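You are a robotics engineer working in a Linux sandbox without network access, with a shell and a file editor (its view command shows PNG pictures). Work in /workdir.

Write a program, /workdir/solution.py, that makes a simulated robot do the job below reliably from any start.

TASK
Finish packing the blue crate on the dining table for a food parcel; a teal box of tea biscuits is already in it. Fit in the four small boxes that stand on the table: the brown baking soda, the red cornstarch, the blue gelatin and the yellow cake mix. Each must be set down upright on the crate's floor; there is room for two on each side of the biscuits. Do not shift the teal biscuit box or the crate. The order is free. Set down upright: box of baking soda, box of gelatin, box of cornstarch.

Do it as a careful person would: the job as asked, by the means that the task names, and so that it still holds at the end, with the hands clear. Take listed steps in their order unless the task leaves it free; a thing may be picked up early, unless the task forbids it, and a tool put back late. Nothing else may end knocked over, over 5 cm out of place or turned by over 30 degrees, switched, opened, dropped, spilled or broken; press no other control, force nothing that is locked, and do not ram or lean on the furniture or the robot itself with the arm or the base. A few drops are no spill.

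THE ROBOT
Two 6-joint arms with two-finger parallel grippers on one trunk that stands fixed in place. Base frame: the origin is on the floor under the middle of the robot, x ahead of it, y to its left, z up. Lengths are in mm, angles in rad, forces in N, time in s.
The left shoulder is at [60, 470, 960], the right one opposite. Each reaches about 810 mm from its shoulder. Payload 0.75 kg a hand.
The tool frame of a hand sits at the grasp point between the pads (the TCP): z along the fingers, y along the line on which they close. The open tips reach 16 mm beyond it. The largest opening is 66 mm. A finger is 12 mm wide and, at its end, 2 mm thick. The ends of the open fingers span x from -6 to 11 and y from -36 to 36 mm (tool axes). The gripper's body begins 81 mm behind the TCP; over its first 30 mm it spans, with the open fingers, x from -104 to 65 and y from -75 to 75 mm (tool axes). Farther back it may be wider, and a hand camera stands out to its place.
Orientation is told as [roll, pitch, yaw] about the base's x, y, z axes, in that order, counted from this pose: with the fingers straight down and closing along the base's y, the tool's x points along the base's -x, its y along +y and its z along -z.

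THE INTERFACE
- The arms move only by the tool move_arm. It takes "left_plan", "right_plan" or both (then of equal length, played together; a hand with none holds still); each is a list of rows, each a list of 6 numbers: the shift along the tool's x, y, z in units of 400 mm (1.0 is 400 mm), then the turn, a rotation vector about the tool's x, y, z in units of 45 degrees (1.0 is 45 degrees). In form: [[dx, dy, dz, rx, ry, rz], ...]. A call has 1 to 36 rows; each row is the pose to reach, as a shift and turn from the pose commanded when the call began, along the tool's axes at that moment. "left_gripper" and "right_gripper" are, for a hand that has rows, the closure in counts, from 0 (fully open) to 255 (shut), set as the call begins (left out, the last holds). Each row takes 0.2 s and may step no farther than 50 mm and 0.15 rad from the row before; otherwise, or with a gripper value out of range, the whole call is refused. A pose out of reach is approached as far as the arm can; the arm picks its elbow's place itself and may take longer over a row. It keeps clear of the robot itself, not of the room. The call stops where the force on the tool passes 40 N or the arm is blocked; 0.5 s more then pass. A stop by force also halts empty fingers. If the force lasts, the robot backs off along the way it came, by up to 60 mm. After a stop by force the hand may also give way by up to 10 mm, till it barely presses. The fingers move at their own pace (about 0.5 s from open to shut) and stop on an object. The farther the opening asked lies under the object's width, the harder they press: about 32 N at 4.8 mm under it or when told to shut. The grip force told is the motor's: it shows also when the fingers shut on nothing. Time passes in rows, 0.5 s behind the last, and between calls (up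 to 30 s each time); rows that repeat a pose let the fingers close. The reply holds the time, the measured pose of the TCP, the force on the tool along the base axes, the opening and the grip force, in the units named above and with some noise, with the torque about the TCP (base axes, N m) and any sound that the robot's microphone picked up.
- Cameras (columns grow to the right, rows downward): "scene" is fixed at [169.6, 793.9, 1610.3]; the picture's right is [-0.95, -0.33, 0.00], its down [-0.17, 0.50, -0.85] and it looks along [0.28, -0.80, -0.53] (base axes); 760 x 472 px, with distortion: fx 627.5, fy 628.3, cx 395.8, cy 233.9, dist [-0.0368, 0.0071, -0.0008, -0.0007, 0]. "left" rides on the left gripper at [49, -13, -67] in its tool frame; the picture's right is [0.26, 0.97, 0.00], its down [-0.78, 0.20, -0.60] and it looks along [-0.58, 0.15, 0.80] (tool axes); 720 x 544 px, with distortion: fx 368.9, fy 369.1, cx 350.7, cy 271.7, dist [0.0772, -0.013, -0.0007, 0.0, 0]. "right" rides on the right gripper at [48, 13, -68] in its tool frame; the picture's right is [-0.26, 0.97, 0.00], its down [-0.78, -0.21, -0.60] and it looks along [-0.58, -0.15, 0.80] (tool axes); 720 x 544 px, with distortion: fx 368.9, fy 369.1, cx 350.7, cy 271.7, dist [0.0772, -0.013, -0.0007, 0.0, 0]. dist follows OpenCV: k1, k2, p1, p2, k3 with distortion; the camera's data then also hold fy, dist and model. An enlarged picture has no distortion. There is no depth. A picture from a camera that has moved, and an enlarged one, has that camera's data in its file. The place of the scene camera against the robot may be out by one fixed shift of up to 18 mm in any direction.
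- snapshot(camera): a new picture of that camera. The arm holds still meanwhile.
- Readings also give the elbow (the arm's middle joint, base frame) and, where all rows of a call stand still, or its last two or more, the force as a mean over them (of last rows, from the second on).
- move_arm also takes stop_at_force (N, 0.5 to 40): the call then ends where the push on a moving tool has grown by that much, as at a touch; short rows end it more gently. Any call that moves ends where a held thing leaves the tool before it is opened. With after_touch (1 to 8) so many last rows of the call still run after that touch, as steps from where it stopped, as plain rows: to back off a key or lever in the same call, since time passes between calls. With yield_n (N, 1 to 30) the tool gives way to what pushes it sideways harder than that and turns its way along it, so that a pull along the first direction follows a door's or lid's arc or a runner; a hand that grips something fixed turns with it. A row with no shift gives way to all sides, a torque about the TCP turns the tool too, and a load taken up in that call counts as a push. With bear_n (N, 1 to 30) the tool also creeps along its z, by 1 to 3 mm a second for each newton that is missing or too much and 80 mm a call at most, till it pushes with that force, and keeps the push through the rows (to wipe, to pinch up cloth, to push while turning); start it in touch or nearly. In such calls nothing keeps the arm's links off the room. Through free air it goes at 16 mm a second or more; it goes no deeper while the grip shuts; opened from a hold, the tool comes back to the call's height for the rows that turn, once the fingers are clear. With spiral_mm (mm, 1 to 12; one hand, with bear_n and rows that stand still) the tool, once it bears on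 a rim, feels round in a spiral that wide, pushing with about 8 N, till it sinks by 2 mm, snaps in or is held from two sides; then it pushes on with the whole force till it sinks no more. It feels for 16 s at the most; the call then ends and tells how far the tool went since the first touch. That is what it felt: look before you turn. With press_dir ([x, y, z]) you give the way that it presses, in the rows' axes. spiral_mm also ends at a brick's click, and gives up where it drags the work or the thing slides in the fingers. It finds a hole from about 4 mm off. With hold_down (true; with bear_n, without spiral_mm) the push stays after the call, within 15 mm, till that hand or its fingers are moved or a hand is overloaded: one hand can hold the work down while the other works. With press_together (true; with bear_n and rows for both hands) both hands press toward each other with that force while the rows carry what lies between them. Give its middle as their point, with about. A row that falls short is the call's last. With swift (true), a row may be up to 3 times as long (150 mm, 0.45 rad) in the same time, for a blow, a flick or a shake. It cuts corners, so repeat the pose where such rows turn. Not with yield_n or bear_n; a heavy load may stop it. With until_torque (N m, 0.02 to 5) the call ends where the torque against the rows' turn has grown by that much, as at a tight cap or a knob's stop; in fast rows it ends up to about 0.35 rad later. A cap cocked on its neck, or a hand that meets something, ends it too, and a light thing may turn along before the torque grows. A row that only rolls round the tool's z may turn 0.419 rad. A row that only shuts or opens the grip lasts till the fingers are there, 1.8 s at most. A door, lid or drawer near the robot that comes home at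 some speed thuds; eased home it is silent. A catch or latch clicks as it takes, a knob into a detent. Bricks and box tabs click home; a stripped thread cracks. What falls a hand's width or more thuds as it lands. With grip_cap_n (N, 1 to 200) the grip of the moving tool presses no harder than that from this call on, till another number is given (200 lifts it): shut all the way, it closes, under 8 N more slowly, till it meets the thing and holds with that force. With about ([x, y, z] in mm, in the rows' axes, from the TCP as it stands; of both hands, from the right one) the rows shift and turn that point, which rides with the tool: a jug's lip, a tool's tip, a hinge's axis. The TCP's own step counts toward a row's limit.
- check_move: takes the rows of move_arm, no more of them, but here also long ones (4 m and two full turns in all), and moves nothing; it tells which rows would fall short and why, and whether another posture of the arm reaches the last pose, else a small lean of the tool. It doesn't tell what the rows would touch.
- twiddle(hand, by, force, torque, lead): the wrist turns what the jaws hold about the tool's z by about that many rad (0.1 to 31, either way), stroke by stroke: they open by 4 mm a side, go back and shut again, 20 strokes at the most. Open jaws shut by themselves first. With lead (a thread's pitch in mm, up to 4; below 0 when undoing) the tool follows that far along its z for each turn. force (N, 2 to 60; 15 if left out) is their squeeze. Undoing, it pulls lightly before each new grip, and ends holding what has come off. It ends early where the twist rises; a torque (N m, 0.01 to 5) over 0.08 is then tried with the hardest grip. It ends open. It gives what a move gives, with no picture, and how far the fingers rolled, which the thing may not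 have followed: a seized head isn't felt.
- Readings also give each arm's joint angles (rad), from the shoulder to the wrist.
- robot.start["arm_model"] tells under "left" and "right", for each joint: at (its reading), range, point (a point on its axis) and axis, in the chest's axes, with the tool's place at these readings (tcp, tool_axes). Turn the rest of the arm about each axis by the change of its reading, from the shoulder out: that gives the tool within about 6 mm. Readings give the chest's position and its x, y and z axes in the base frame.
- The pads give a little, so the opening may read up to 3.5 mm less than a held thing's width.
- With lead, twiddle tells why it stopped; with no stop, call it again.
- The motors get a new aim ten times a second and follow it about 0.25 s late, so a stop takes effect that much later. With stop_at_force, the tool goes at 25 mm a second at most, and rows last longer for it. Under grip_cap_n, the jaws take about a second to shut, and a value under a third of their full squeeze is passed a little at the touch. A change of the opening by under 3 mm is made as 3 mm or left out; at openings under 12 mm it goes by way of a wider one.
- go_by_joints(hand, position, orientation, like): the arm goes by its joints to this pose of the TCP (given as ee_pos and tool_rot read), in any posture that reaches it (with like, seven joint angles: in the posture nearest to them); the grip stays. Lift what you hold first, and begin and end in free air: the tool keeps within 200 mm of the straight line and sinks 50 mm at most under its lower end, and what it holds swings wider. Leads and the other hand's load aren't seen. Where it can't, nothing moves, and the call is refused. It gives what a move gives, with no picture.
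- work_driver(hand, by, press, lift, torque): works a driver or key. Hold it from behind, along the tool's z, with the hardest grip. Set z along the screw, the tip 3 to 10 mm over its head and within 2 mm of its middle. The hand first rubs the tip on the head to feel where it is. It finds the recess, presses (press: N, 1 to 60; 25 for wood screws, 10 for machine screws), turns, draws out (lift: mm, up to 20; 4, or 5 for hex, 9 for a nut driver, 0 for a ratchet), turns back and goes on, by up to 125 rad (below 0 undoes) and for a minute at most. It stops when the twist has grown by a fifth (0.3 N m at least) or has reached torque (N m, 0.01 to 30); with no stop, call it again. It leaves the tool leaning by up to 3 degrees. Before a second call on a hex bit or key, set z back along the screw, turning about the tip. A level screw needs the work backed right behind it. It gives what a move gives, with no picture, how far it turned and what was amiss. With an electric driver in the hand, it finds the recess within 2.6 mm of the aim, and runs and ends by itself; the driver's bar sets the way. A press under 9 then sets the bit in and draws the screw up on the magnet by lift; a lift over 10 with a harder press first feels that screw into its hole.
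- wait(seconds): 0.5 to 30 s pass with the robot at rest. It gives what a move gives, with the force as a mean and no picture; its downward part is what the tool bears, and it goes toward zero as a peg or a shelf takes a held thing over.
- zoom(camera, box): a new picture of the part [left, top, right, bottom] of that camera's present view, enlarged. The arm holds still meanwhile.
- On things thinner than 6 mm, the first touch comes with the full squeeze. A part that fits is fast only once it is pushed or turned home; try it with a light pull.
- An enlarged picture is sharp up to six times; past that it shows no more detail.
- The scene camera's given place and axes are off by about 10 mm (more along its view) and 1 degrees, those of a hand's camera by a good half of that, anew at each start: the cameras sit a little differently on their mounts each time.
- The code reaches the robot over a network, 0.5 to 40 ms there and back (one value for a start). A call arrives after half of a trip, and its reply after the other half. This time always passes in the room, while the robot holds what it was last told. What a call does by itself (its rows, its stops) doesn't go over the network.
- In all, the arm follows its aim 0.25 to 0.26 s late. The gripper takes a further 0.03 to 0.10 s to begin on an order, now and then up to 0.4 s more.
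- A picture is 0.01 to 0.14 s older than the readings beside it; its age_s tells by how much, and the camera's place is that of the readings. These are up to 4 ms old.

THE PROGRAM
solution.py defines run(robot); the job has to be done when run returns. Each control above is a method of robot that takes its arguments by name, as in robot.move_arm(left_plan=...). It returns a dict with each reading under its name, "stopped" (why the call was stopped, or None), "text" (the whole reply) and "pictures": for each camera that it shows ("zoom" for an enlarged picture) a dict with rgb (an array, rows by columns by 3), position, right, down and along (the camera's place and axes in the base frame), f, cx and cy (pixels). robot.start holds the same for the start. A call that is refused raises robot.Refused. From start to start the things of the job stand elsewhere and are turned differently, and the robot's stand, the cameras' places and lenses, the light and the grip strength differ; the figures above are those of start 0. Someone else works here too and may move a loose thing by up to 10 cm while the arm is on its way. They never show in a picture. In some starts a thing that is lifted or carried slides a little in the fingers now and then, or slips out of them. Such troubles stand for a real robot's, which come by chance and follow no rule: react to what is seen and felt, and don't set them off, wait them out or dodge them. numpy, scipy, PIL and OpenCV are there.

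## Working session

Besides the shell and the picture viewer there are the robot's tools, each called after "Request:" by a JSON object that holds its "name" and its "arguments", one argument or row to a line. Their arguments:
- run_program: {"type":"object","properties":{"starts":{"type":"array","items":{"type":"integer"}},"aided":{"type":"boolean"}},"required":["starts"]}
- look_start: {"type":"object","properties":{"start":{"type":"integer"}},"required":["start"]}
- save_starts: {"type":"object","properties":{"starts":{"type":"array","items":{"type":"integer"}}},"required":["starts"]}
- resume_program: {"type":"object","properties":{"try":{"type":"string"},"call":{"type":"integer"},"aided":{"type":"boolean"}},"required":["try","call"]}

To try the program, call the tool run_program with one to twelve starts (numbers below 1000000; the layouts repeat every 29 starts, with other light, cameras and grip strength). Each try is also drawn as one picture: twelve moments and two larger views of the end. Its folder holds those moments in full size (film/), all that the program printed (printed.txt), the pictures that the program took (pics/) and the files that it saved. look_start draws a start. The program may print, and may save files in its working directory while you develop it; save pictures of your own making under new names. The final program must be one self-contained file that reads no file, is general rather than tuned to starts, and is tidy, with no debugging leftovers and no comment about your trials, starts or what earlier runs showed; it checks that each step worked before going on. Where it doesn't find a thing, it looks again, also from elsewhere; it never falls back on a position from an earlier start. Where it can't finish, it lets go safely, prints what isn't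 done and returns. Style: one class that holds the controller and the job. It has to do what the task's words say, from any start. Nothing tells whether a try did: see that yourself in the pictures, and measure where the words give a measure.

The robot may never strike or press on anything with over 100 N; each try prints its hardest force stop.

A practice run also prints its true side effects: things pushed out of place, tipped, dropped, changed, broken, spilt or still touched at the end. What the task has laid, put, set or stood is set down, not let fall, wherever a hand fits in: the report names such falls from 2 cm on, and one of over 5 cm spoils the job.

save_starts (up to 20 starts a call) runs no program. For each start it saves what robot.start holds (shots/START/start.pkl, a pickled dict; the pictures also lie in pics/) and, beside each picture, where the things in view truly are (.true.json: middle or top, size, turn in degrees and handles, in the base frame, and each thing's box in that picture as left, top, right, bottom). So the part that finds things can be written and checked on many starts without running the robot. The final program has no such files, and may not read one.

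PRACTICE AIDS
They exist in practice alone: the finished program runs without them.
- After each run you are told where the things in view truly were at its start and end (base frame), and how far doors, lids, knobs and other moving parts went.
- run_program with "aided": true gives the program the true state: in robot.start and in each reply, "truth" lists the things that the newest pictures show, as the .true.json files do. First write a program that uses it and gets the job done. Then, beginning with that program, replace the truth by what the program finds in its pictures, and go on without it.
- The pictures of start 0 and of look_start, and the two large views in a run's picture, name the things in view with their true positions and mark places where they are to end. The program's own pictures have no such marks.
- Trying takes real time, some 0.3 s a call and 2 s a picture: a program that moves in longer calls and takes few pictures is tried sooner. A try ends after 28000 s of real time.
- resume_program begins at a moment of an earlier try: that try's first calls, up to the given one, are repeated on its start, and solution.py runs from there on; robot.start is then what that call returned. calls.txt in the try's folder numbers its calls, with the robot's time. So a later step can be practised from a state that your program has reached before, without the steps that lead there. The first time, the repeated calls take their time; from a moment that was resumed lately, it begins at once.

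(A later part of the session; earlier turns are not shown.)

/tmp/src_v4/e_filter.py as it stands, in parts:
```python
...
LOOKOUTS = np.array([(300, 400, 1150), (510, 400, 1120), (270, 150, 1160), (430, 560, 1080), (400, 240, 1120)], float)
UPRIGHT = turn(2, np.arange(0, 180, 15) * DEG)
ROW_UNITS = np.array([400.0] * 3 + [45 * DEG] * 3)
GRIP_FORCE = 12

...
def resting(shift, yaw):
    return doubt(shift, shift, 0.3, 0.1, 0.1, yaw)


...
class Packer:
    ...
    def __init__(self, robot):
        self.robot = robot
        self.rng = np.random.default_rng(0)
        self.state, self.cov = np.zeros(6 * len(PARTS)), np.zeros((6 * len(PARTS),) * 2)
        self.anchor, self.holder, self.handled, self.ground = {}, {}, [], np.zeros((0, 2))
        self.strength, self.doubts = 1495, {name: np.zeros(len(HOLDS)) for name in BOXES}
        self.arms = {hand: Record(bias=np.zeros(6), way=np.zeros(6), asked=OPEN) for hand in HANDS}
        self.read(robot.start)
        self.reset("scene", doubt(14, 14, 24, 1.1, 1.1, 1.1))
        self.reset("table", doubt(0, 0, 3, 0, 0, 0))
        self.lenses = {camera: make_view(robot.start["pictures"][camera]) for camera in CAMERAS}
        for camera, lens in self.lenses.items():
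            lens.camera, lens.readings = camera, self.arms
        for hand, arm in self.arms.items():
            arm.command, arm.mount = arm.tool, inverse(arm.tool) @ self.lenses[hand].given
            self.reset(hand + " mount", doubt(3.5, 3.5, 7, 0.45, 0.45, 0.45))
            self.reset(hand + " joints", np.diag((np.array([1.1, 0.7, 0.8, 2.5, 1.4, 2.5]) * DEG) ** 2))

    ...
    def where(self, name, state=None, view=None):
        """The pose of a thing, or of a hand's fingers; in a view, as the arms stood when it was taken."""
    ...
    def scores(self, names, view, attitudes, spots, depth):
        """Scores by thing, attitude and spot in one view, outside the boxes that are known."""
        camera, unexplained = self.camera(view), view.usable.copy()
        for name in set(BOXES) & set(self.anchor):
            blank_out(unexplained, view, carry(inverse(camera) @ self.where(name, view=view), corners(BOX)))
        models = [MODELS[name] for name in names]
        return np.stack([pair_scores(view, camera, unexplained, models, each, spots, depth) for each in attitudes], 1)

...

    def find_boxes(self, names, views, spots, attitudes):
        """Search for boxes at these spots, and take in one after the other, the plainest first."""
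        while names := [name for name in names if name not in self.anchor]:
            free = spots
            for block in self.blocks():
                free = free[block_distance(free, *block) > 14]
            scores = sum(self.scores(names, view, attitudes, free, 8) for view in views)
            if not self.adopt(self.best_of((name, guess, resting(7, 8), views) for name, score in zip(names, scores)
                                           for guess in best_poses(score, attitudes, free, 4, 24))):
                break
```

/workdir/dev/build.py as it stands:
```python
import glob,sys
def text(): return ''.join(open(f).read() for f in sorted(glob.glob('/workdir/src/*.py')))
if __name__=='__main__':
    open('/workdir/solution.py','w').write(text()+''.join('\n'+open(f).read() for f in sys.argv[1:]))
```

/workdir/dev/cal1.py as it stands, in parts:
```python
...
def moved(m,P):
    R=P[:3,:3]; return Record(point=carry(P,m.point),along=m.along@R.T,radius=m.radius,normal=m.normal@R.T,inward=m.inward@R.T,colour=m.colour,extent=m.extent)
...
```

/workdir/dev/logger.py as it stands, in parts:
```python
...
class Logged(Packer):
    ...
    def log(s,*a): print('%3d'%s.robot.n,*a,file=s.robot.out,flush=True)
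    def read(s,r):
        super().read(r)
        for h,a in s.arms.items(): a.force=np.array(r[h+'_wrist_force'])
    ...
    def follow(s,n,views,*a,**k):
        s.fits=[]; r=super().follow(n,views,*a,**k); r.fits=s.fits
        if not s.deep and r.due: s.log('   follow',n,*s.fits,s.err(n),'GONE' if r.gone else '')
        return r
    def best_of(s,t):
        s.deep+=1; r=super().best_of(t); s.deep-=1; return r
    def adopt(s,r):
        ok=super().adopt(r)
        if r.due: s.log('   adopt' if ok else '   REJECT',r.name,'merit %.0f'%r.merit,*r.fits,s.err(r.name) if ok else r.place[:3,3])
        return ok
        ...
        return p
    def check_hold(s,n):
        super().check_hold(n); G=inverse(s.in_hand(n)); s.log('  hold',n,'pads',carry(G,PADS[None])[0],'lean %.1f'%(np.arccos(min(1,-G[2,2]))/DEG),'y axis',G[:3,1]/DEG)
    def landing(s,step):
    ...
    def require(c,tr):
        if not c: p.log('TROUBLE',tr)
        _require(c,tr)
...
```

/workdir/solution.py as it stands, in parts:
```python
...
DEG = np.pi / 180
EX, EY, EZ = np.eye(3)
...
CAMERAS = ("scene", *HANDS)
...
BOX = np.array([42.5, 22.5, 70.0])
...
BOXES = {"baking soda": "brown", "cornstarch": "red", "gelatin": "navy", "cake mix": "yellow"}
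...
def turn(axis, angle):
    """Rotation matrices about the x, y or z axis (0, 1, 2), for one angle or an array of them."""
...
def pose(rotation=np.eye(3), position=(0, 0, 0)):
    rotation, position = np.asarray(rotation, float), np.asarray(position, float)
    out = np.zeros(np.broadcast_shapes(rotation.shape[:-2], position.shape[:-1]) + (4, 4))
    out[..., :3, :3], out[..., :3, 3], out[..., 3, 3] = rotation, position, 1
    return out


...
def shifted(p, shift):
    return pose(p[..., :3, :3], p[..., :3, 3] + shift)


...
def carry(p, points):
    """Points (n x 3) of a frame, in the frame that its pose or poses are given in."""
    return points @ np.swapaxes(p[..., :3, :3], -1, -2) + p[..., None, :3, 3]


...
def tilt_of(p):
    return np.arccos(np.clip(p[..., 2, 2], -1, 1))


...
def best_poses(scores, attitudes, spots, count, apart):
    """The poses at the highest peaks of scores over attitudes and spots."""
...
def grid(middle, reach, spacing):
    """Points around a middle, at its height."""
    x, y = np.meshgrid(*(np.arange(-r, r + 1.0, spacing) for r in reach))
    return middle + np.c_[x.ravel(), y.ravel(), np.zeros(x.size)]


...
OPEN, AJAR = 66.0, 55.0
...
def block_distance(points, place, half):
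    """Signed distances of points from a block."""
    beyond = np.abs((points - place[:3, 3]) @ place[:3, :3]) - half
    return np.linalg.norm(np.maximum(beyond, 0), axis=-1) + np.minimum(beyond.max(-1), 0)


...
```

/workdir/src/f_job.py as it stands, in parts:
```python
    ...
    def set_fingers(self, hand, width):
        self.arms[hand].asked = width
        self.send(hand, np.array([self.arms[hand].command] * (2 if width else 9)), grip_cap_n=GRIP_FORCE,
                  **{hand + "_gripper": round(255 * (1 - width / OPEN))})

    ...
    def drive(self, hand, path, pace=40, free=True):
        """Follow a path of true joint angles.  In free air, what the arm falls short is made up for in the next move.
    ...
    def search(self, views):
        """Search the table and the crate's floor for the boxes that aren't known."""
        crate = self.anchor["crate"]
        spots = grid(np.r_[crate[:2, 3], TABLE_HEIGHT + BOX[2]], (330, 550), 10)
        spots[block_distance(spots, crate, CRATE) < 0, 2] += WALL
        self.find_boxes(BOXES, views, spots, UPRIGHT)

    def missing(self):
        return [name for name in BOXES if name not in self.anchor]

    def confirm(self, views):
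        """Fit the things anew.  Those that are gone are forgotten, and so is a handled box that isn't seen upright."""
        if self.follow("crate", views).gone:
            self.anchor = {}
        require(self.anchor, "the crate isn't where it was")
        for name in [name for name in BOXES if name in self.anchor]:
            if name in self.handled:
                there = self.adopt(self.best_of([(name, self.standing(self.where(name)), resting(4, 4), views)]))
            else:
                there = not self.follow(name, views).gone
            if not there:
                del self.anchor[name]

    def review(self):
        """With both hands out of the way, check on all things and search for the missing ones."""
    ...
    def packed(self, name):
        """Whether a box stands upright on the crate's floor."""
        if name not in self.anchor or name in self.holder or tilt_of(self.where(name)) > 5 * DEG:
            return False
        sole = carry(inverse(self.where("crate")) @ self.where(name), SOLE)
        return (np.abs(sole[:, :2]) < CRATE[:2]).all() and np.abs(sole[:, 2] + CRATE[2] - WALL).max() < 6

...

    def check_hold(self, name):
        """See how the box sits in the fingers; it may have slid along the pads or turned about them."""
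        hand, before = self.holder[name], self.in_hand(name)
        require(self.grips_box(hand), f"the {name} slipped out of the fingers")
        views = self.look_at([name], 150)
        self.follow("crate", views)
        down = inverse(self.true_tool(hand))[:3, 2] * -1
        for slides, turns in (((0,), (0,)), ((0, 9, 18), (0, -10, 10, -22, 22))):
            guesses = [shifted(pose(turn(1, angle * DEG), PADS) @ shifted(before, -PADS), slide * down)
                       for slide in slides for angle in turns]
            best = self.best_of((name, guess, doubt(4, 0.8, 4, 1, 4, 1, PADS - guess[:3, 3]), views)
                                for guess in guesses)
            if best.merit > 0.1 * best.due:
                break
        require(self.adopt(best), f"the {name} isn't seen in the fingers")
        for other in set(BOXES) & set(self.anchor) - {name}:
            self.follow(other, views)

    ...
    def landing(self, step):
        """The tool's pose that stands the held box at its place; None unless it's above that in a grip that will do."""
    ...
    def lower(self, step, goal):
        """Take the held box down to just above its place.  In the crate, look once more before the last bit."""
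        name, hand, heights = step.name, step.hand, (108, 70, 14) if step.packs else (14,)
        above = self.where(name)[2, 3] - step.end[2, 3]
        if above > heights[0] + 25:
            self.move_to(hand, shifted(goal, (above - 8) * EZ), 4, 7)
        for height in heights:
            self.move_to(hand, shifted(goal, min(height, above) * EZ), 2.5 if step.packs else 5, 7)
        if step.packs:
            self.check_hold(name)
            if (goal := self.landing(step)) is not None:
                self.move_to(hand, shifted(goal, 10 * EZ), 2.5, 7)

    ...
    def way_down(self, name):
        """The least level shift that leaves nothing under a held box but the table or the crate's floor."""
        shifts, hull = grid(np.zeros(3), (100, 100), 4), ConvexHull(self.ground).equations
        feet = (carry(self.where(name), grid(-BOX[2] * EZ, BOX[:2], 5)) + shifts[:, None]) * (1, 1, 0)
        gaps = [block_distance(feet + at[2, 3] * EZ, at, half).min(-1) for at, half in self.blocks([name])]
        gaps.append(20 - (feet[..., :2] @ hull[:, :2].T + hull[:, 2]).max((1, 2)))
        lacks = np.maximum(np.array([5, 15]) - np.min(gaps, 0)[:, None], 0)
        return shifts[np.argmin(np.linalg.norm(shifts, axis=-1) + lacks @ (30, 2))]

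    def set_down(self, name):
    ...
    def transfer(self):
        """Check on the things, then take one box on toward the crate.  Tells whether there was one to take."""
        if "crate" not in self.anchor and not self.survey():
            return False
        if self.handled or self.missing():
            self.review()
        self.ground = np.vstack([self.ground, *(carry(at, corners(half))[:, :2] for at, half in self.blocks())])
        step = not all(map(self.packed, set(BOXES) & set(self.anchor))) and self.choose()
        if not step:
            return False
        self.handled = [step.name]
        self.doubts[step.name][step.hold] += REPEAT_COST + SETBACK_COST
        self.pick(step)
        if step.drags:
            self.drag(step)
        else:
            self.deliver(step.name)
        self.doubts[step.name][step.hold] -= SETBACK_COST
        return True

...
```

```bash
cd /workdir && cp -r src dev/src_v5 && python - <<'E'
def edit(p,*pairs):
    s=open(p).read()
    for old,new in pairs:
        assert s.count(old)==1,(s.count(old),old)
        s=s.replace(old,new)
    open(p,'w').write(s)
edit('src/e_filter.py',
('''UPRIGHT = turn(2, np.arange(0, 180, 15) * DEG)
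''','''UPRIGHT = turn(2, np.arange(0, 180, 15) * DEG)
WAYS_UP = pose(turn(1, [0, np.pi]))
'''),
('''        self.anchor, self.holder, self.handled, self.ground = {}, {}, [], np.zeros((0, 2))
''','''        self.anchor, self.holder, self.handled, self.met, self.ground = {}, {}, [], set(), np.zeros((0, 2))
'''),
('''    def find_boxes(self, names, views, spots, attitudes):
        """Search for boxes at these spots, and take in one after the other, the plainest first."""
        while names := [name for name in names if name not in self.anchor]:
''','''    def missing(self):
        return [name for name in BOXES if name not in self.anchor]

    def find_boxes(self, views, spots):
        """Search these spots for the missing boxes, and take in one upright box after the other, the plainest first.

        A box that was met before may have fallen since; on its head it looks much the same, so that is tried too.
        """
        while names := self.missing():
'''),
('''            scores = sum(self.scores(names, view, attitudes, free, 8) for view in views)
            if not self.adopt(self.best_of((name, guess, resting(7, 8), views) for name, score in zip(names, scores)
                                           for guess in best_poses(score, attitudes, free, 4, 24))):
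                break
''','''            scores = sum(self.scores(names, view, UPRIGHT, free, 8) for view in views)
            best = self.best_of((name, guess @ way_up, resting(7, 8), views) for name, score in zip(names, scores)
                                for guess in best_poses(score, UPRIGHT, free, 4, 24)
                                for way_up in WAYS_UP[:1 + (name in self.met)])
            if best.sure and tilt_of(best.place) > 90 * DEG or not self.adopt(best):
                break
'''))
edit('src/f_job.py',
('''        self.find_boxes(BOXES, views, spots, UPRIGHT)

    def missing(self):
        return [name for name in BOXES if name not in self.anchor]
''','''        self.find_boxes(views, spots)
'''),
('''    def check_hold(self, name):
        """See how the box sits in the fingers; it may have slid along the pads or turned about them."""
''','''    def check_hold(self, name, way_back=None):
        """See how the box sits in the fingers; it may have slid along the pads or turned about them.

        If the crate has moved, the box can't go on, and is taken back the way it came.
        """
'''),
('''        self.follow("crate", views)
        down =''','''        moved = self.follow("crate", views).gone
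        if moved and way_back is not None:
            self.drive(hand, way_back, 18)
        require(not moved, "the crate isn't where it was")
        down ='''),
('''            self.check_hold(name)
            goal = self.landing(step)
''','''            self.check_hold(name, step.path[::-1])
            goal = self.landing(step)
'''),
('''        """The least level shift that leaves nothing under a held box but the table or the crate's floor."""
        shifts, hull = grid(np.zeros(3), (100, 100), 4), ConvexHull(self.ground).equations
        feet = (carry(self.where(name), grid(-BOX[2] * EZ, BOX[:2], 5)) + shifts[:, None]) * (1, 1, 0)
        gaps = [block_distance(feet + at[2, 3] * EZ, at, half).min(-1) for at, half in self.blocks([name])]
''','''        """The least free level shift that leaves nothing under a held box but the table or the crate's floor."""
        shifts, hull = grid(np.zeros(3), (100, 100), 4), ConvexHull(self.ground).equations
        sole, blocks = carry(self.where(name), grid(-BOX[2] * EZ, BOX[:2], 5)), self.blocks([name])
        feet = (sole + shifts[:, None]) * (1, 1, 0)
        gaps = [block_distance(feet + at[2, 3] * EZ, at, half).min(-1) for at, half in blocks]
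'''),
('''        return shifts[np.argmin(np.linalg.norm(shifts, axis=-1) + lacks @ (30, 2))]
''','''        for shift in shifts[np.argsort(np.linalg.norm(shifts, axis=-1) + lacks @ (30, 2))]:
            way = sole + np.linspace(0, shift, 15)[:, None]
            gaps = np.min([block_distance(way, *block).min(-1) for block in blocks], 0)
            if gaps.min() > min(gaps[0], 4) - 1:
                return shift
'''),
('''            self.review()
        self.ground''','''            self.review()
        if lost := self.met - set(self.anchor):
            print(f"Not found upright again, and maybe lying in the way: {', '.join(sorted(lost))}.")
            return False
        self.met = set(BOXES) & set(self.anchor)
        self.ground'''))
edit('dev/logger.py',
('''    def check_hold(s,n):
        super().check_hold(n);''','''    def check_hold(s,n,*a):
        super().check_hold(n,*a);'''),
('''        s.deep+=1; r=super().best_of(t); s.deep-=1; return r
''','''        t=list(t); s.deep+=1; s.all=[]; r=super().best_of(t); s.deep-=1
        if any(x[0] in BOXES and x[0] not in s.holder and tilt_of(x[1])>2 for x in t):
            for n in sorted({x[0] for x in t}): s.log('   WAYS',n,*['%s %.0f'%(w,max([q.merit for q in s.all if q.name==n and (tilt_of(q.place)>2)==u],default=-999)) for w,u in (('upright',False),('on head',True))])
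        return r
'''),
('''r.fits=s.fits
''','''r.fits=s.fits
        if s.deep and n in s.anchor: s.all=getattr(s,'all',[])+[r]
'''))
E
cat > dev/fakeresume.py <<'E'

class Logged(Logged):
    """For resumed tries: fetches the pictures that the start lacks, and takes all boxes as met before."""
    def __init__(s,robot):
        robot.start=dict(robot.start,pictures={c:robot.snapshot(camera=c)['pictures'][c] for c in CAMERAS})
        r=robot.wait(seconds=0.5); robot.start=dict(r,pictures=robot.start['pictures'])
        super().__init__(robot); s.met=set(BOXES)
E
cat > dev/fakedrop.py <<'E'

class Logged(Logged):
    """Opens the fingers part way through a carry into the crate; in another carry pretends that the crate moved."""
    count=0; drop=None; shove=False
    def choose(s,held=None):
        p=super().choose(held)
        if held and p and p.packs:
            s.count+=1
            if s.count==1: s.r2=np.random.default_rng(int(abs(s.robot.start['left_ee_pos'][0]*1000+s.robot.start['pictures']['scene']['f']*100)))
            if s.count==2: s.shove=True
            if s.count==4:
                k=s.r2.uniform(.55,1.0); p.path=p.path[:int(len(p.path)*k)]; s.drop=p.hand; s.log('FAKE DROP %.2f'%k)
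        return p
    def check_hold(s,n,*a):
        if s.drop: h,s.drop=s.drop,None; s.set_fingers(h,OPEN); s.set_fingers(h,0)
        if s.shove:
            s.shove=False; an,r=s.r2.uniform(0,7),s.r2.uniform(25,70); d=r*np.array([np.cos(an),np.sin(an),0]); s.log('FAKE SHOVE',d)
            for m in ['crate','biscuits']+[m for m in BOXES if s.packed(m)]: s.anchor[m]=shifted(s.anchor[m],d)
        super().check_hold(n,*a)
E
python dev/build.py && awk 'length>120{print FILENAME": "FNR}' solution.py; grep -n "find_boxes" dev/*.py | grep -v solution_v; python dev/build.py dev/logger.py dev/fakeresume.py; python -c "import solution"
```

```text
dev/t_det.py:9:    p.find_boxes(list(BOXES),views,spots,turn(2,np.arange(0,180,15)*DEG)); miss=[n for n in BOXES if n not in p.anchor]; t2=time.time()
```

Request:
{"name": "resume_program", "arguments": {
  "try": "020_start115",
  "call": 77,
  "aided": true
}}

```text
start 115: the program ran to its end; ended at 298 s after 66 calls; force stops 0; side effects: box tipped; picture: runs/022_start115/film.png
truly, at the start (base frame, mm): box of baking soda middle [560.0, -499.0, 825.0], turned -176.0 degrees; recycling crate middle [530.0, -150.0, 805.0], turned 0.0 degrees; box of gelatin middle [582.0, 22.0, 825.0], turned -100.0 degrees; box of cornstarch middle [450.0, -370.0, 825.0], turned 0.0 degrees; box of cake mix middle [456.0, 171.0, 825.0], turned 17.0 degrees; box of tea biscuits middle [530.0, -150.0, 794.0], turned 90.0 degrees
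truly, at the end (base frame, mm): box of baking soda middle [603.0, -130.0, 829.0], turned 91.0 degrees; recycling crate middle [531.0, -149.0, 805.0], turned 0.0 degrees; box of gelatin middle [582.0, 22.0, 825.0], turned -100.0 degrees; box of cornstarch middle [457.0, -200.0, 829.0], turned 0.0 degrees; box of cake mix middle [456.0, 171.0, 825.0], turned 17.0 degrees; box of tea biscuits middle [528.0, -149.0, 794.0], turned 89.0 degrees
truly, parts that move: far table leaf slides from 0 (shut) to 300 (open) mm: 0 at the start, 0 to 0 on the way, 0 at the end; near table leaf slides from 0 (shut) to 300 (open) mm: 0 at the start, 0 to 0 on the way, 0 at the end
Not found upright again, and maybe lying in the way: baking soda.
Not done: baking soda, gelatin, cake mix not packed.
```

```bash
cd /workdir && cut -c1-230 runs/022_start115/log.txt | grep -v " drive "
```

```text
 21    adopt crate merit 70 l:0.56/168 r:0.77/130 r:0.76/89 r:0.73/125 s:0.78/150 l:0.62/154 l:0.69/148 at [ 532.  -144.7  804.2] yaw 0 tilt 0.0 ERR [ 1.   4.3 -0.8] 0.0
 21    WAYS baking soda upright 19 on head 139
 21    WAYS cake mix upright 108 on head 92
 21    WAYS cornstarch upright 190 on head 13
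 21    WAYS gelatin upright 174 on head -45
 21    adopt cornstarch merit 190 s:0.87/160 l:0.87/140 l:0.90/105 l:0.86/118 r:0.79/91 r:0.88/70 r:0.83/107 at [ 458.8 -198.5  827.7] yaw -1 tilt 0.0 ERR [-0.9  1.2  0.1] -0.6
 21    WAYS baking soda upright 21 on head 132
 21    WAYS cake mix upright 108 on head 86
 21    WAYS gelatin upright 172 on head -39
 21    adopt gelatin merit 172 s:0.75/128 l:0.87/176 l:0.83/164 l:0.77/185 r:0.79/79 r:0.87/73 r:0.76/127 at [585.7  22.2 823.7] yaw 79 tilt 0.1 ERR [ 1.1  0.6 -0.2] -0.9
 21    WAYS baking soda upright 30 on head 140
 21    WAYS cake mix upright 108 on head 94
 21    follow biscuits s:0.92/39 l:0.92/39 l:0.92/35 l:0.91/28 r:0.92/32 r:0.91/61 r:0.70/52 at [ 530.9 -147.9  793. ] yaw -1 tilt 0.0 ERR [ 0.4  1.  -0. ] 0.0 
 25    follow crate s:0.86/134 l:0.63/127 r:0.72/156 at [ 534.4 -149.8  803.4] yaw 0 tilt 0.0 ERR [ 3.4 -0.8 -1.6] 0.0 
 25    follow cornstarch s:0.81/167 l:0.89/118 r:0.80/120 at [ 459.  -199.6  827.5] yaw -1 tilt 0.1 ERR [-1.3  1.2  0.1] -0.5 
 25    follow gelatin s:0.76/128 l:0.79/186 r:0.75/126 at [586.1  22.3 823.2] yaw 79 tilt 0.1 ERR [ 0.8  0.9 -0.2] -0.8 
 25    WAYS baking soda upright 5 on head 60
 25    WAYS cake mix upright 72 on head 22
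 25    adopt cake mix merit 72 s:0.88/171 l:0.90/71 r:0.79/40 at [459.6 172.9 823.5] yaw 16 tilt 0.0 ERR [ 0.5  2.4 -0. ] -0.7
 25    WAYS baking soda upright 3 on head 59
 38    WAYS baking soda upright 14 on head 108
 51    WAYS baking soda upright 22 on head 232
 66    WAYS baking soda upright 44 on head 284
 66 END 256s cpu 39s offsets [ 0.6 -0.2  0.3 -0.5 -0.8 -0.9] [-2.7  0.1 -0.4  6.2  0.3 -3.1]
```

```bash
cd /workdir && python dev/build.py dev/logger.py dev/fakedrop.py && python -c "import solution"
```

```text
(no output)
```

Request:
{"name": "run_program", "arguments": {
  "starts": [114,116,117,118,119,120,121,122,123,124],
  "aided": true
}}

```text
start 114: the program ran to its end; ended at 554 s after 323 calls; force stops 0; side effects: none; picture: runs/023_start114/film.png
truly, at the start (base frame, mm): box of baking soda middle [685.0, -353.0, 825.0], turned -91.0 degrees; recycling crate middle [580.0, -100.0, 805.0], turned 0.0 degrees; box of gelatin middle [563.0, 232.0, 825.0], turned 48.0 degrees; box of cornstarch middle [518.0, -304.0, 825.0], turned 1.0 degrees; box of cake mix middle [457.0, 179.0, 825.0], turned -163.0 degrees; box of tea biscuits middle [580.0, -100.0, 794.0], turned 90.0 degrees
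truly, at the end (base frame, mm): box of baking soda middle [656.0, -160.0, 829.0], turned -179.0 degrees; recycling crate middle [580.0, -100.0, 805.0], turned 0.0 degrees; box of gelatin middle [507.0, -64.0, 829.0], turned -60.0 degrees; box of cornstarch middle [508.0, -161.0, 829.0], turned 0.0 degrees; box of cake mix middle [656.0, -64.0, 829.0], turned -120.0 degrees
truly, parts that move: far table leaf slides from 0 (shut) to 300 (open) mm: 0 at the start, 0 to 0 on the way, 0 at the end; near table leaf slides from 0 (shut) to 300 (open) mm: 0 at the start, 0 to 0 on the way, 0 at the end
Setback: the crate isn't where it was.
Setback: the crate isn't where it was.
All four boxes stand upright in the crate.

start 116: the program ran to its end; ended at 530 s after 284 calls; force stops 4, the hardest at 40 N; side effects: box tipped; box was dropped, not set down; picture: runs/023_start116/film.png
truly, at the start (base frame, mm): box of baking soda middle [757.0, -353.0, 825.0], turned -129.0 degrees; recycling crate middle [580.0, -100.0, 805.0], turned 0.0 degrees; box of gelatin middle [650.0, 120.0, 825.0], turned 0.0 degrees; box of cornstarch middle [447.0, -270.0, 825.0], turned -174.0 degrees; box of cake mix middle [493.0, 76.0, 825.0], turned -87.0 degrees; box of tea biscuits middle [580.0, -100.0, 794.0], turned 90.0 degrees
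truly, at the end (base frame, mm): box of baking soda middle [652.0, -64.0, 829.0], turned -120.0 degrees; recycling crate middle [579.0, -100.0, 805.0], turned 0.0 degrees; box of gelatin middle [650.0, 120.0, 825.0], turned 0.0 degrees; box of cornstarch middle [447.0, -270.0, 825.0], turned -174.0 degrees; box of cake mix middle [536.0, -165.0, 867.0], turned -84.0 degrees
truly, parts that move: near table leaf slides from 0 (shut) to 300 (open) mm: 0 at the start, 0 to 0 on the way, 0 at the end; far table leaf slides from 0 (shut) to 300 (open) mm: 0 at the start, 0 to 0 on the way, 0 at the end
Setback: the right arm was stopped in row 8 (right hand): the force on the tool passed its limit at 40 N (the readings are from after the stop).
Setback: the crate isn't where it was.
Setback: the crate isn't where it was.
Setback: the cake mix slipped out of the fingers.
Not found upright again, and maybe lying in the way: cake mix.
Not done: cornstarch, gelatin, cake mix not packed.

start 117: the program ran to its end; ended at 557 s after 294 calls; force stops 0; side effects: box tipped; box was dropped, not set down; picture: runs/023_start117/film.png
truly, at the start (base frame, mm): box of baking soda middle [660.0, -422.0, 825.0], turned -172.0 degrees; recycling crate middle [580.0, -100.0, 805.0], turned 0.0 degrees; box of gelatin middle [593.0, 213.0, 825.0], turned -174.0 degrees; box of cornstarch middle [472.0, -318.0, 825.0], turned -90.0 degrees; box of cake mix middle [483.0, 165.0, 825.0], turned -167.0 degrees; box of tea biscuits middle [580.0, -100.0, 794.0], turned 90.0 degrees
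truly, at the end (base frame, mm): box of baking soda middle [440.0, -247.0, 798.0], turned 3.0 degrees; recycling crate middle [580.0, -100.0, 805.0], turned 0.0 degrees; box of gelatin middle [593.0, 213.0, 825.0], turned -174.0 degrees; box of cornstarch middle [655.0, -158.0, 829.0], turned 180.0 degrees; box of cake mix middle [654.0, -63.0, 829.0], turned -120.0 degrees
truly, parts that move: near table leaf slides from 0 (shut) to 300 (open) mm: 0 at the start, 0 to 0 on the way, 0 at the end; far table leaf slides from 0 (shut) to 300 (open) mm: 0 at the start, 0 to 0 on the way, 0 at the end
Setback: the crate isn't where it was.
Setback: the crate isn't where it was.
Setback: the cornstarch is held too high.
Setback: the baking soda slipped out of the fingers.
Not found upright again, and maybe lying in the way: baking soda.
Not done: baking soda, gelatin not packed.

start 118: the program ran to its end; ended at 374 s after 218 calls; force stops 0; side effects: box was dropped, not set down; picture: runs/023_start118/film.png
truly, at the start (base frame, mm): box of baking soda middle [452.0, -390.0, 825.0], turned 90.0 degrees; recycling crate middle [480.0, -150.0, 805.0], turned 0.0 degrees; box of gelatin middle [534.0, 96.0, 825.0], turned 164.0 degrees; box of cornstarch middle [349.0, -413.0, 825.0], turned 14.0 degrees; box of cake mix middle [400.0, 70.0, 825.0], turned 0.0 degrees; box of tea biscuits middle [480.0, -150.0, 794.0], turned 90.0 degrees
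truly, at the end (base frame, mm): box of baking soda middle [560.0, -189.0, 829.0], turned 61.0 degrees; recycling crate middle [480.0, -150.0, 805.0], turned 0.0 degrees; box of gelatin middle [407.0, -115.0, 829.0], turned 121.0 degrees; box of cornstarch middle [405.0, -198.0, 829.0], turned 0.0 degrees; box of cake mix middle [553.0, -89.0, 829.0], turned 0.0 degrees; box of tea biscuits middle [480.0, -150.0, 794.0], turned 90.0 degrees
truly, parts that move: near table leaf slides from 0 (shut) to 300 (open) mm: 0 at the start, 0 to 0 on the way, 0 at the end
Setback: the crate isn't where it was.
Setback: the crate isn't where it was.
Setback: the baking soda slipped out of the fingers.
All four boxes stand upright in the crate.

start 119: the program ran to its end; ended at 420 s after 240 calls; force stops 0; side effects: none; picture: runs/023_start119/film.png
truly, at the start (base frame, mm): box of baking soda middle [556.0, -340.0, 825.0], turned -180.0 degrees; recycling crate middle [530.0, -100.0, 805.0], turned 0.0 degrees; box of gelatin middle [635.0, 216.0, 825.0], turned -76.0 degrees; box of cornstarch middle [460.0, -424.0, 825.0], turned -86.0 degrees; box of cake mix middle [503.0, 67.0, 825.0], turned 86.0 degrees; box of tea biscuits middle [530.0, -100.0, 794.0], turned 90.0 degrees
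truly, at the end (base frame, mm): box of baking soda middle [603.0, -135.0, 829.0], turned -121.0 degrees; recycling crate middle [530.0, -100.0, 805.0], turned 0.0 degrees; box of gelatin middle [458.0, -41.0, 829.0], turned -1.0 degrees; box of cornstarch middle [604.0, -52.0, 829.0], turned -180.0 degrees; box of cake mix middle [456.0, -138.0, 829.0], turned 120.0 degrees; box of tea biscuits middle [530.0, -100.0, 794.0], turned 90.0 degrees
Setback: the crate isn't where it was.
Setback: the crate isn't where it was.
All four boxes stand upright in the crate.

start 120: the program ran to its end; ended at 340 s after 174 calls; force stops 0; side effects: box tipped; picture: runs/023_start120/film.png
truly, at the start (base frame, mm): box of baking soda middle [720.0, -262.0, 825.0], turned 6.0 degrees; recycling crate middle [530.0, 0.0, 805.0], turned 0.0 degrees; box of gelatin middle [619.0, 215.0, 825.0], turned -82.0 degrees; box of cornstarch middle [424.0, -268.0, 825.0], turned 179.0 degrees; box of cake mix middle [476.0, 176.0, 825.0], turned 13.0 degrees; box of tea biscuits middle [530.0, 0.0, 794.0], turned 90.0 degrees
truly, at the end (base frame, mm): box of baking soda middle [604.0, -57.0, 829.0], turned 1.0 degrees; recycling crate middle [528.0, 1.0, 805.0], turned 0.0 degrees; box of gelatin middle [619.0, 215.0, 825.0], turned -82.0 degrees; box of cornstarch middle [452.0, -53.0, 864.0], turned 180.0 degrees; box of cake mix middle [476.0, 176.0, 825.0], turned 13.0 degrees
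truly, parts that move: near table leaf slides from 0 (shut) to 300 (open) mm: 0 at the start, 0 to 0 on the way, 0 at the end
Setback: the crate isn't where it was.
Setback: the crate isn't where it was.
The crate wasn't found.
Not done: baking soda, cornstarch, gelatin, cake mix not packed.

start 121: the program ran to its end; ended at 428 s after 258 calls; force stops 0; side effects: box was dropped, not set down; picture: runs/023_start121/film.png
truly, at the start (base frame, mm): box of baking soda middle [582.0, -362.0, 825.0], turned -18.0 degrees; recycling crate middle [530.0, -150.0, 805.0], turned 0.0 degrees; box of gelatin middle [600.0, 70.0, 825.0], turned 0.0 degrees; box of cornstarch middle [458.0, -343.0, 825.0], turned 50.0 degrees; box of cake mix middle [429.0, 112.0, 825.0], turned 0.0 degrees; box of tea biscuits middle [530.0, -150.0, 794.0], turned 90.0 degrees
truly, at the end (base frame, mm): box of baking soda middle [584.0, -195.0, 829.0], turned 77.0 degrees; recycling crate middle [530.0, -149.0, 805.0], turned 0.0 degrees; box of gelatin middle [456.0, -114.0, 829.0], turned -60.0 degrees; box of cornstarch middle [456.0, -201.0, 829.0], turned 1.0 degrees; box of cake mix middle [604.0, -101.0, 829.0], turned -180.0 degrees; box of tea biscuits middle [528.0, -149.0, 794.0], turned 88.0 degrees
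truly, parts that move: near table leaf slides from 0 (shut) to 300 (open) mm: 0 at the start, 0 to 0 on the way, 0 at the end
Setback: the crate isn't where it was.
Setback: the crate isn't where it was.
Setback: the baking soda slipped out of the fingers.
All four boxes stand upright in the crate.

start 122: the program ran to its end; ended at 508 s after 276 calls; force stops 0; side effects: box tipped; box tipped; picture: runs/023_start122/film.png
truly, at the start (base frame, mm): box of baking soda middle [600.0, -370.0, 825.0], turned 0.0 degrees; recycling crate middle [530.0, -150.0, 805.0], turned 0.0 degrees; box of gelatin middle [654.0, 154.0, 825.0], turned 128.0 degrees; box of cornstarch middle [485.0, -361.0, 825.0], turned -78.0 degrees; box of cake mix middle [402.0, 56.0, 825.0], turned -178.0 degrees; box of tea biscuits middle [530.0, -150.0, 794.0], turned 90.0 degrees
truly, at the end (base frame, mm): box of baking soda middle [605.0, -166.0, 874.0], turned 66.0 degrees; recycling crate middle [530.0, -149.0, 805.0], turned 0.0 degrees; box of gelatin middle [654.0, 154.0, 825.0], turned 128.0 degrees; box of cornstarch middle [456.0, -201.0, 829.0], turned 1.0 degrees; box of cake mix middle [607.0, -119.0, 823.0], turned -180.0 degrees; box of tea biscuits middle [530.0, -150.0, 794.0], turned 90.0 degrees
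truly, parts that move: near table leaf slides from 0 (shut) to 300 (open) mm: 0 at the start, 0 to 0 on the way, 0 at the end
Setback: the cornstarch is held too high.
Setback: the crate isn't where it was.
Setback: the crate isn't where it was.
Setback: the cake mix is held too high.
Setback: the baking soda slipped out of the fingers.
Not found upright again, and maybe lying in the way: baking soda, cake mix.
Not done: baking soda, gelatin, cake mix not packed.

start 123: the program ran to its end; ended at 442 s after 244 calls; force stops 0; side effects: box tipped; can crate was pushed out of place; box was dropped, not set down; picture: runs/023_start123/film.png
truly, at the start (base frame, mm): box of baking soda middle [674.0, -316.0, 825.0], turned -85.0 degrees; recycling crate middle [530.0, -150.0, 805.0], turned 0.0 degrees; box of gelatin middle [581.0, 32.0, 825.0], turned 99.0 degrees; box of cornstarch middle [442.0, -350.0, 825.0], turned 0.0 degrees; box of cake mix middle [416.0, 78.0, 825.0], turned -40.0 degrees; box of tea biscuits middle [530.0, -150.0, 794.0], turned 90.0 degrees
truly, at the end (base frame, mm): box of baking soda middle [591.0, -134.0, 829.0], turned -167.0 degrees; recycling crate middle [507.0, -101.0, 805.0], turned 13.0 degrees; box of gelatin middle [512.0, -125.0, 884.0], turned 112.0 degrees; box of cornstarch middle [449.0, -176.0, 829.0], turned 12.0 degrees; box of cake mix middle [416.0, 78.0, 825.0], turned -40.0 degrees; box of tea biscuits middle [507.0, -101.0, 794.0], turned 103.0 degrees
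truly, parts that move: near table leaf slides from 0 (shut) to 300 (open) mm: 0 at the start, 0 to 0 on the way, 0 at the end
Setback: the crate isn't where it was.
Setback: the crate isn't where it was.
Setback: the gelatin slipped out of the fingers.
Not found upright again, and maybe lying in the way: gelatin.
Not done: gelatin, cake mix not packed.

start 124: the program ran to its end; ended at 443 s after 258 calls; force stops 0; side effects: none; picture: runs/023_start124/film.png
truly, at the start (base frame, mm): box of baking soda middle [579.0, -375.0, 825.0], turned 129.0 degrees; recycling crate middle [530.0, -100.0, 805.0], turned 0.0 degrees; box of gelatin middle [600.0, 120.0, 825.0], turned 0.0 degrees; box of cornstarch middle [406.0, -386.0, 825.0], turned 93.0 degrees; box of cake mix middle [459.0, 169.0, 825.0], turned 84.0 degrees; box of tea biscuits middle [530.0, -100.0, 794.0], turned 90.0 degrees
truly, at the end (base frame, mm): box of baking soda middle [604.0, -138.0, 829.0], turned -120.0 degrees; recycling crate middle [530.0, -100.0, 805.0], turned 0.0 degrees; box of gelatin middle [458.0, -41.0, 829.0], turned 0.0 degrees; box of cornstarch middle [606.0, -52.0, 829.0], turned 0.0 degrees; box of cake mix middle [455.0, -139.0, 829.0], turned 120.0 degrees; box of tea biscuits middle [530.0, -100.0, 794.0], turned 90.0 degrees
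truly, parts that move: far table leaf slides from 0 (shut) to 300 (open) mm: 0 at the start, 0 to 0 on the way, 0 at the end; near table leaf slides from 0 (shut) to 300 (open) mm: 0 at the start, 0 to 0 on the way, 0 at the end
Setback: the crate isn't where it was.
Setback: the crate isn't where it was.
Setback: the baking soda slipped out of the fingers.
All four boxes stand upright in the crate.
```

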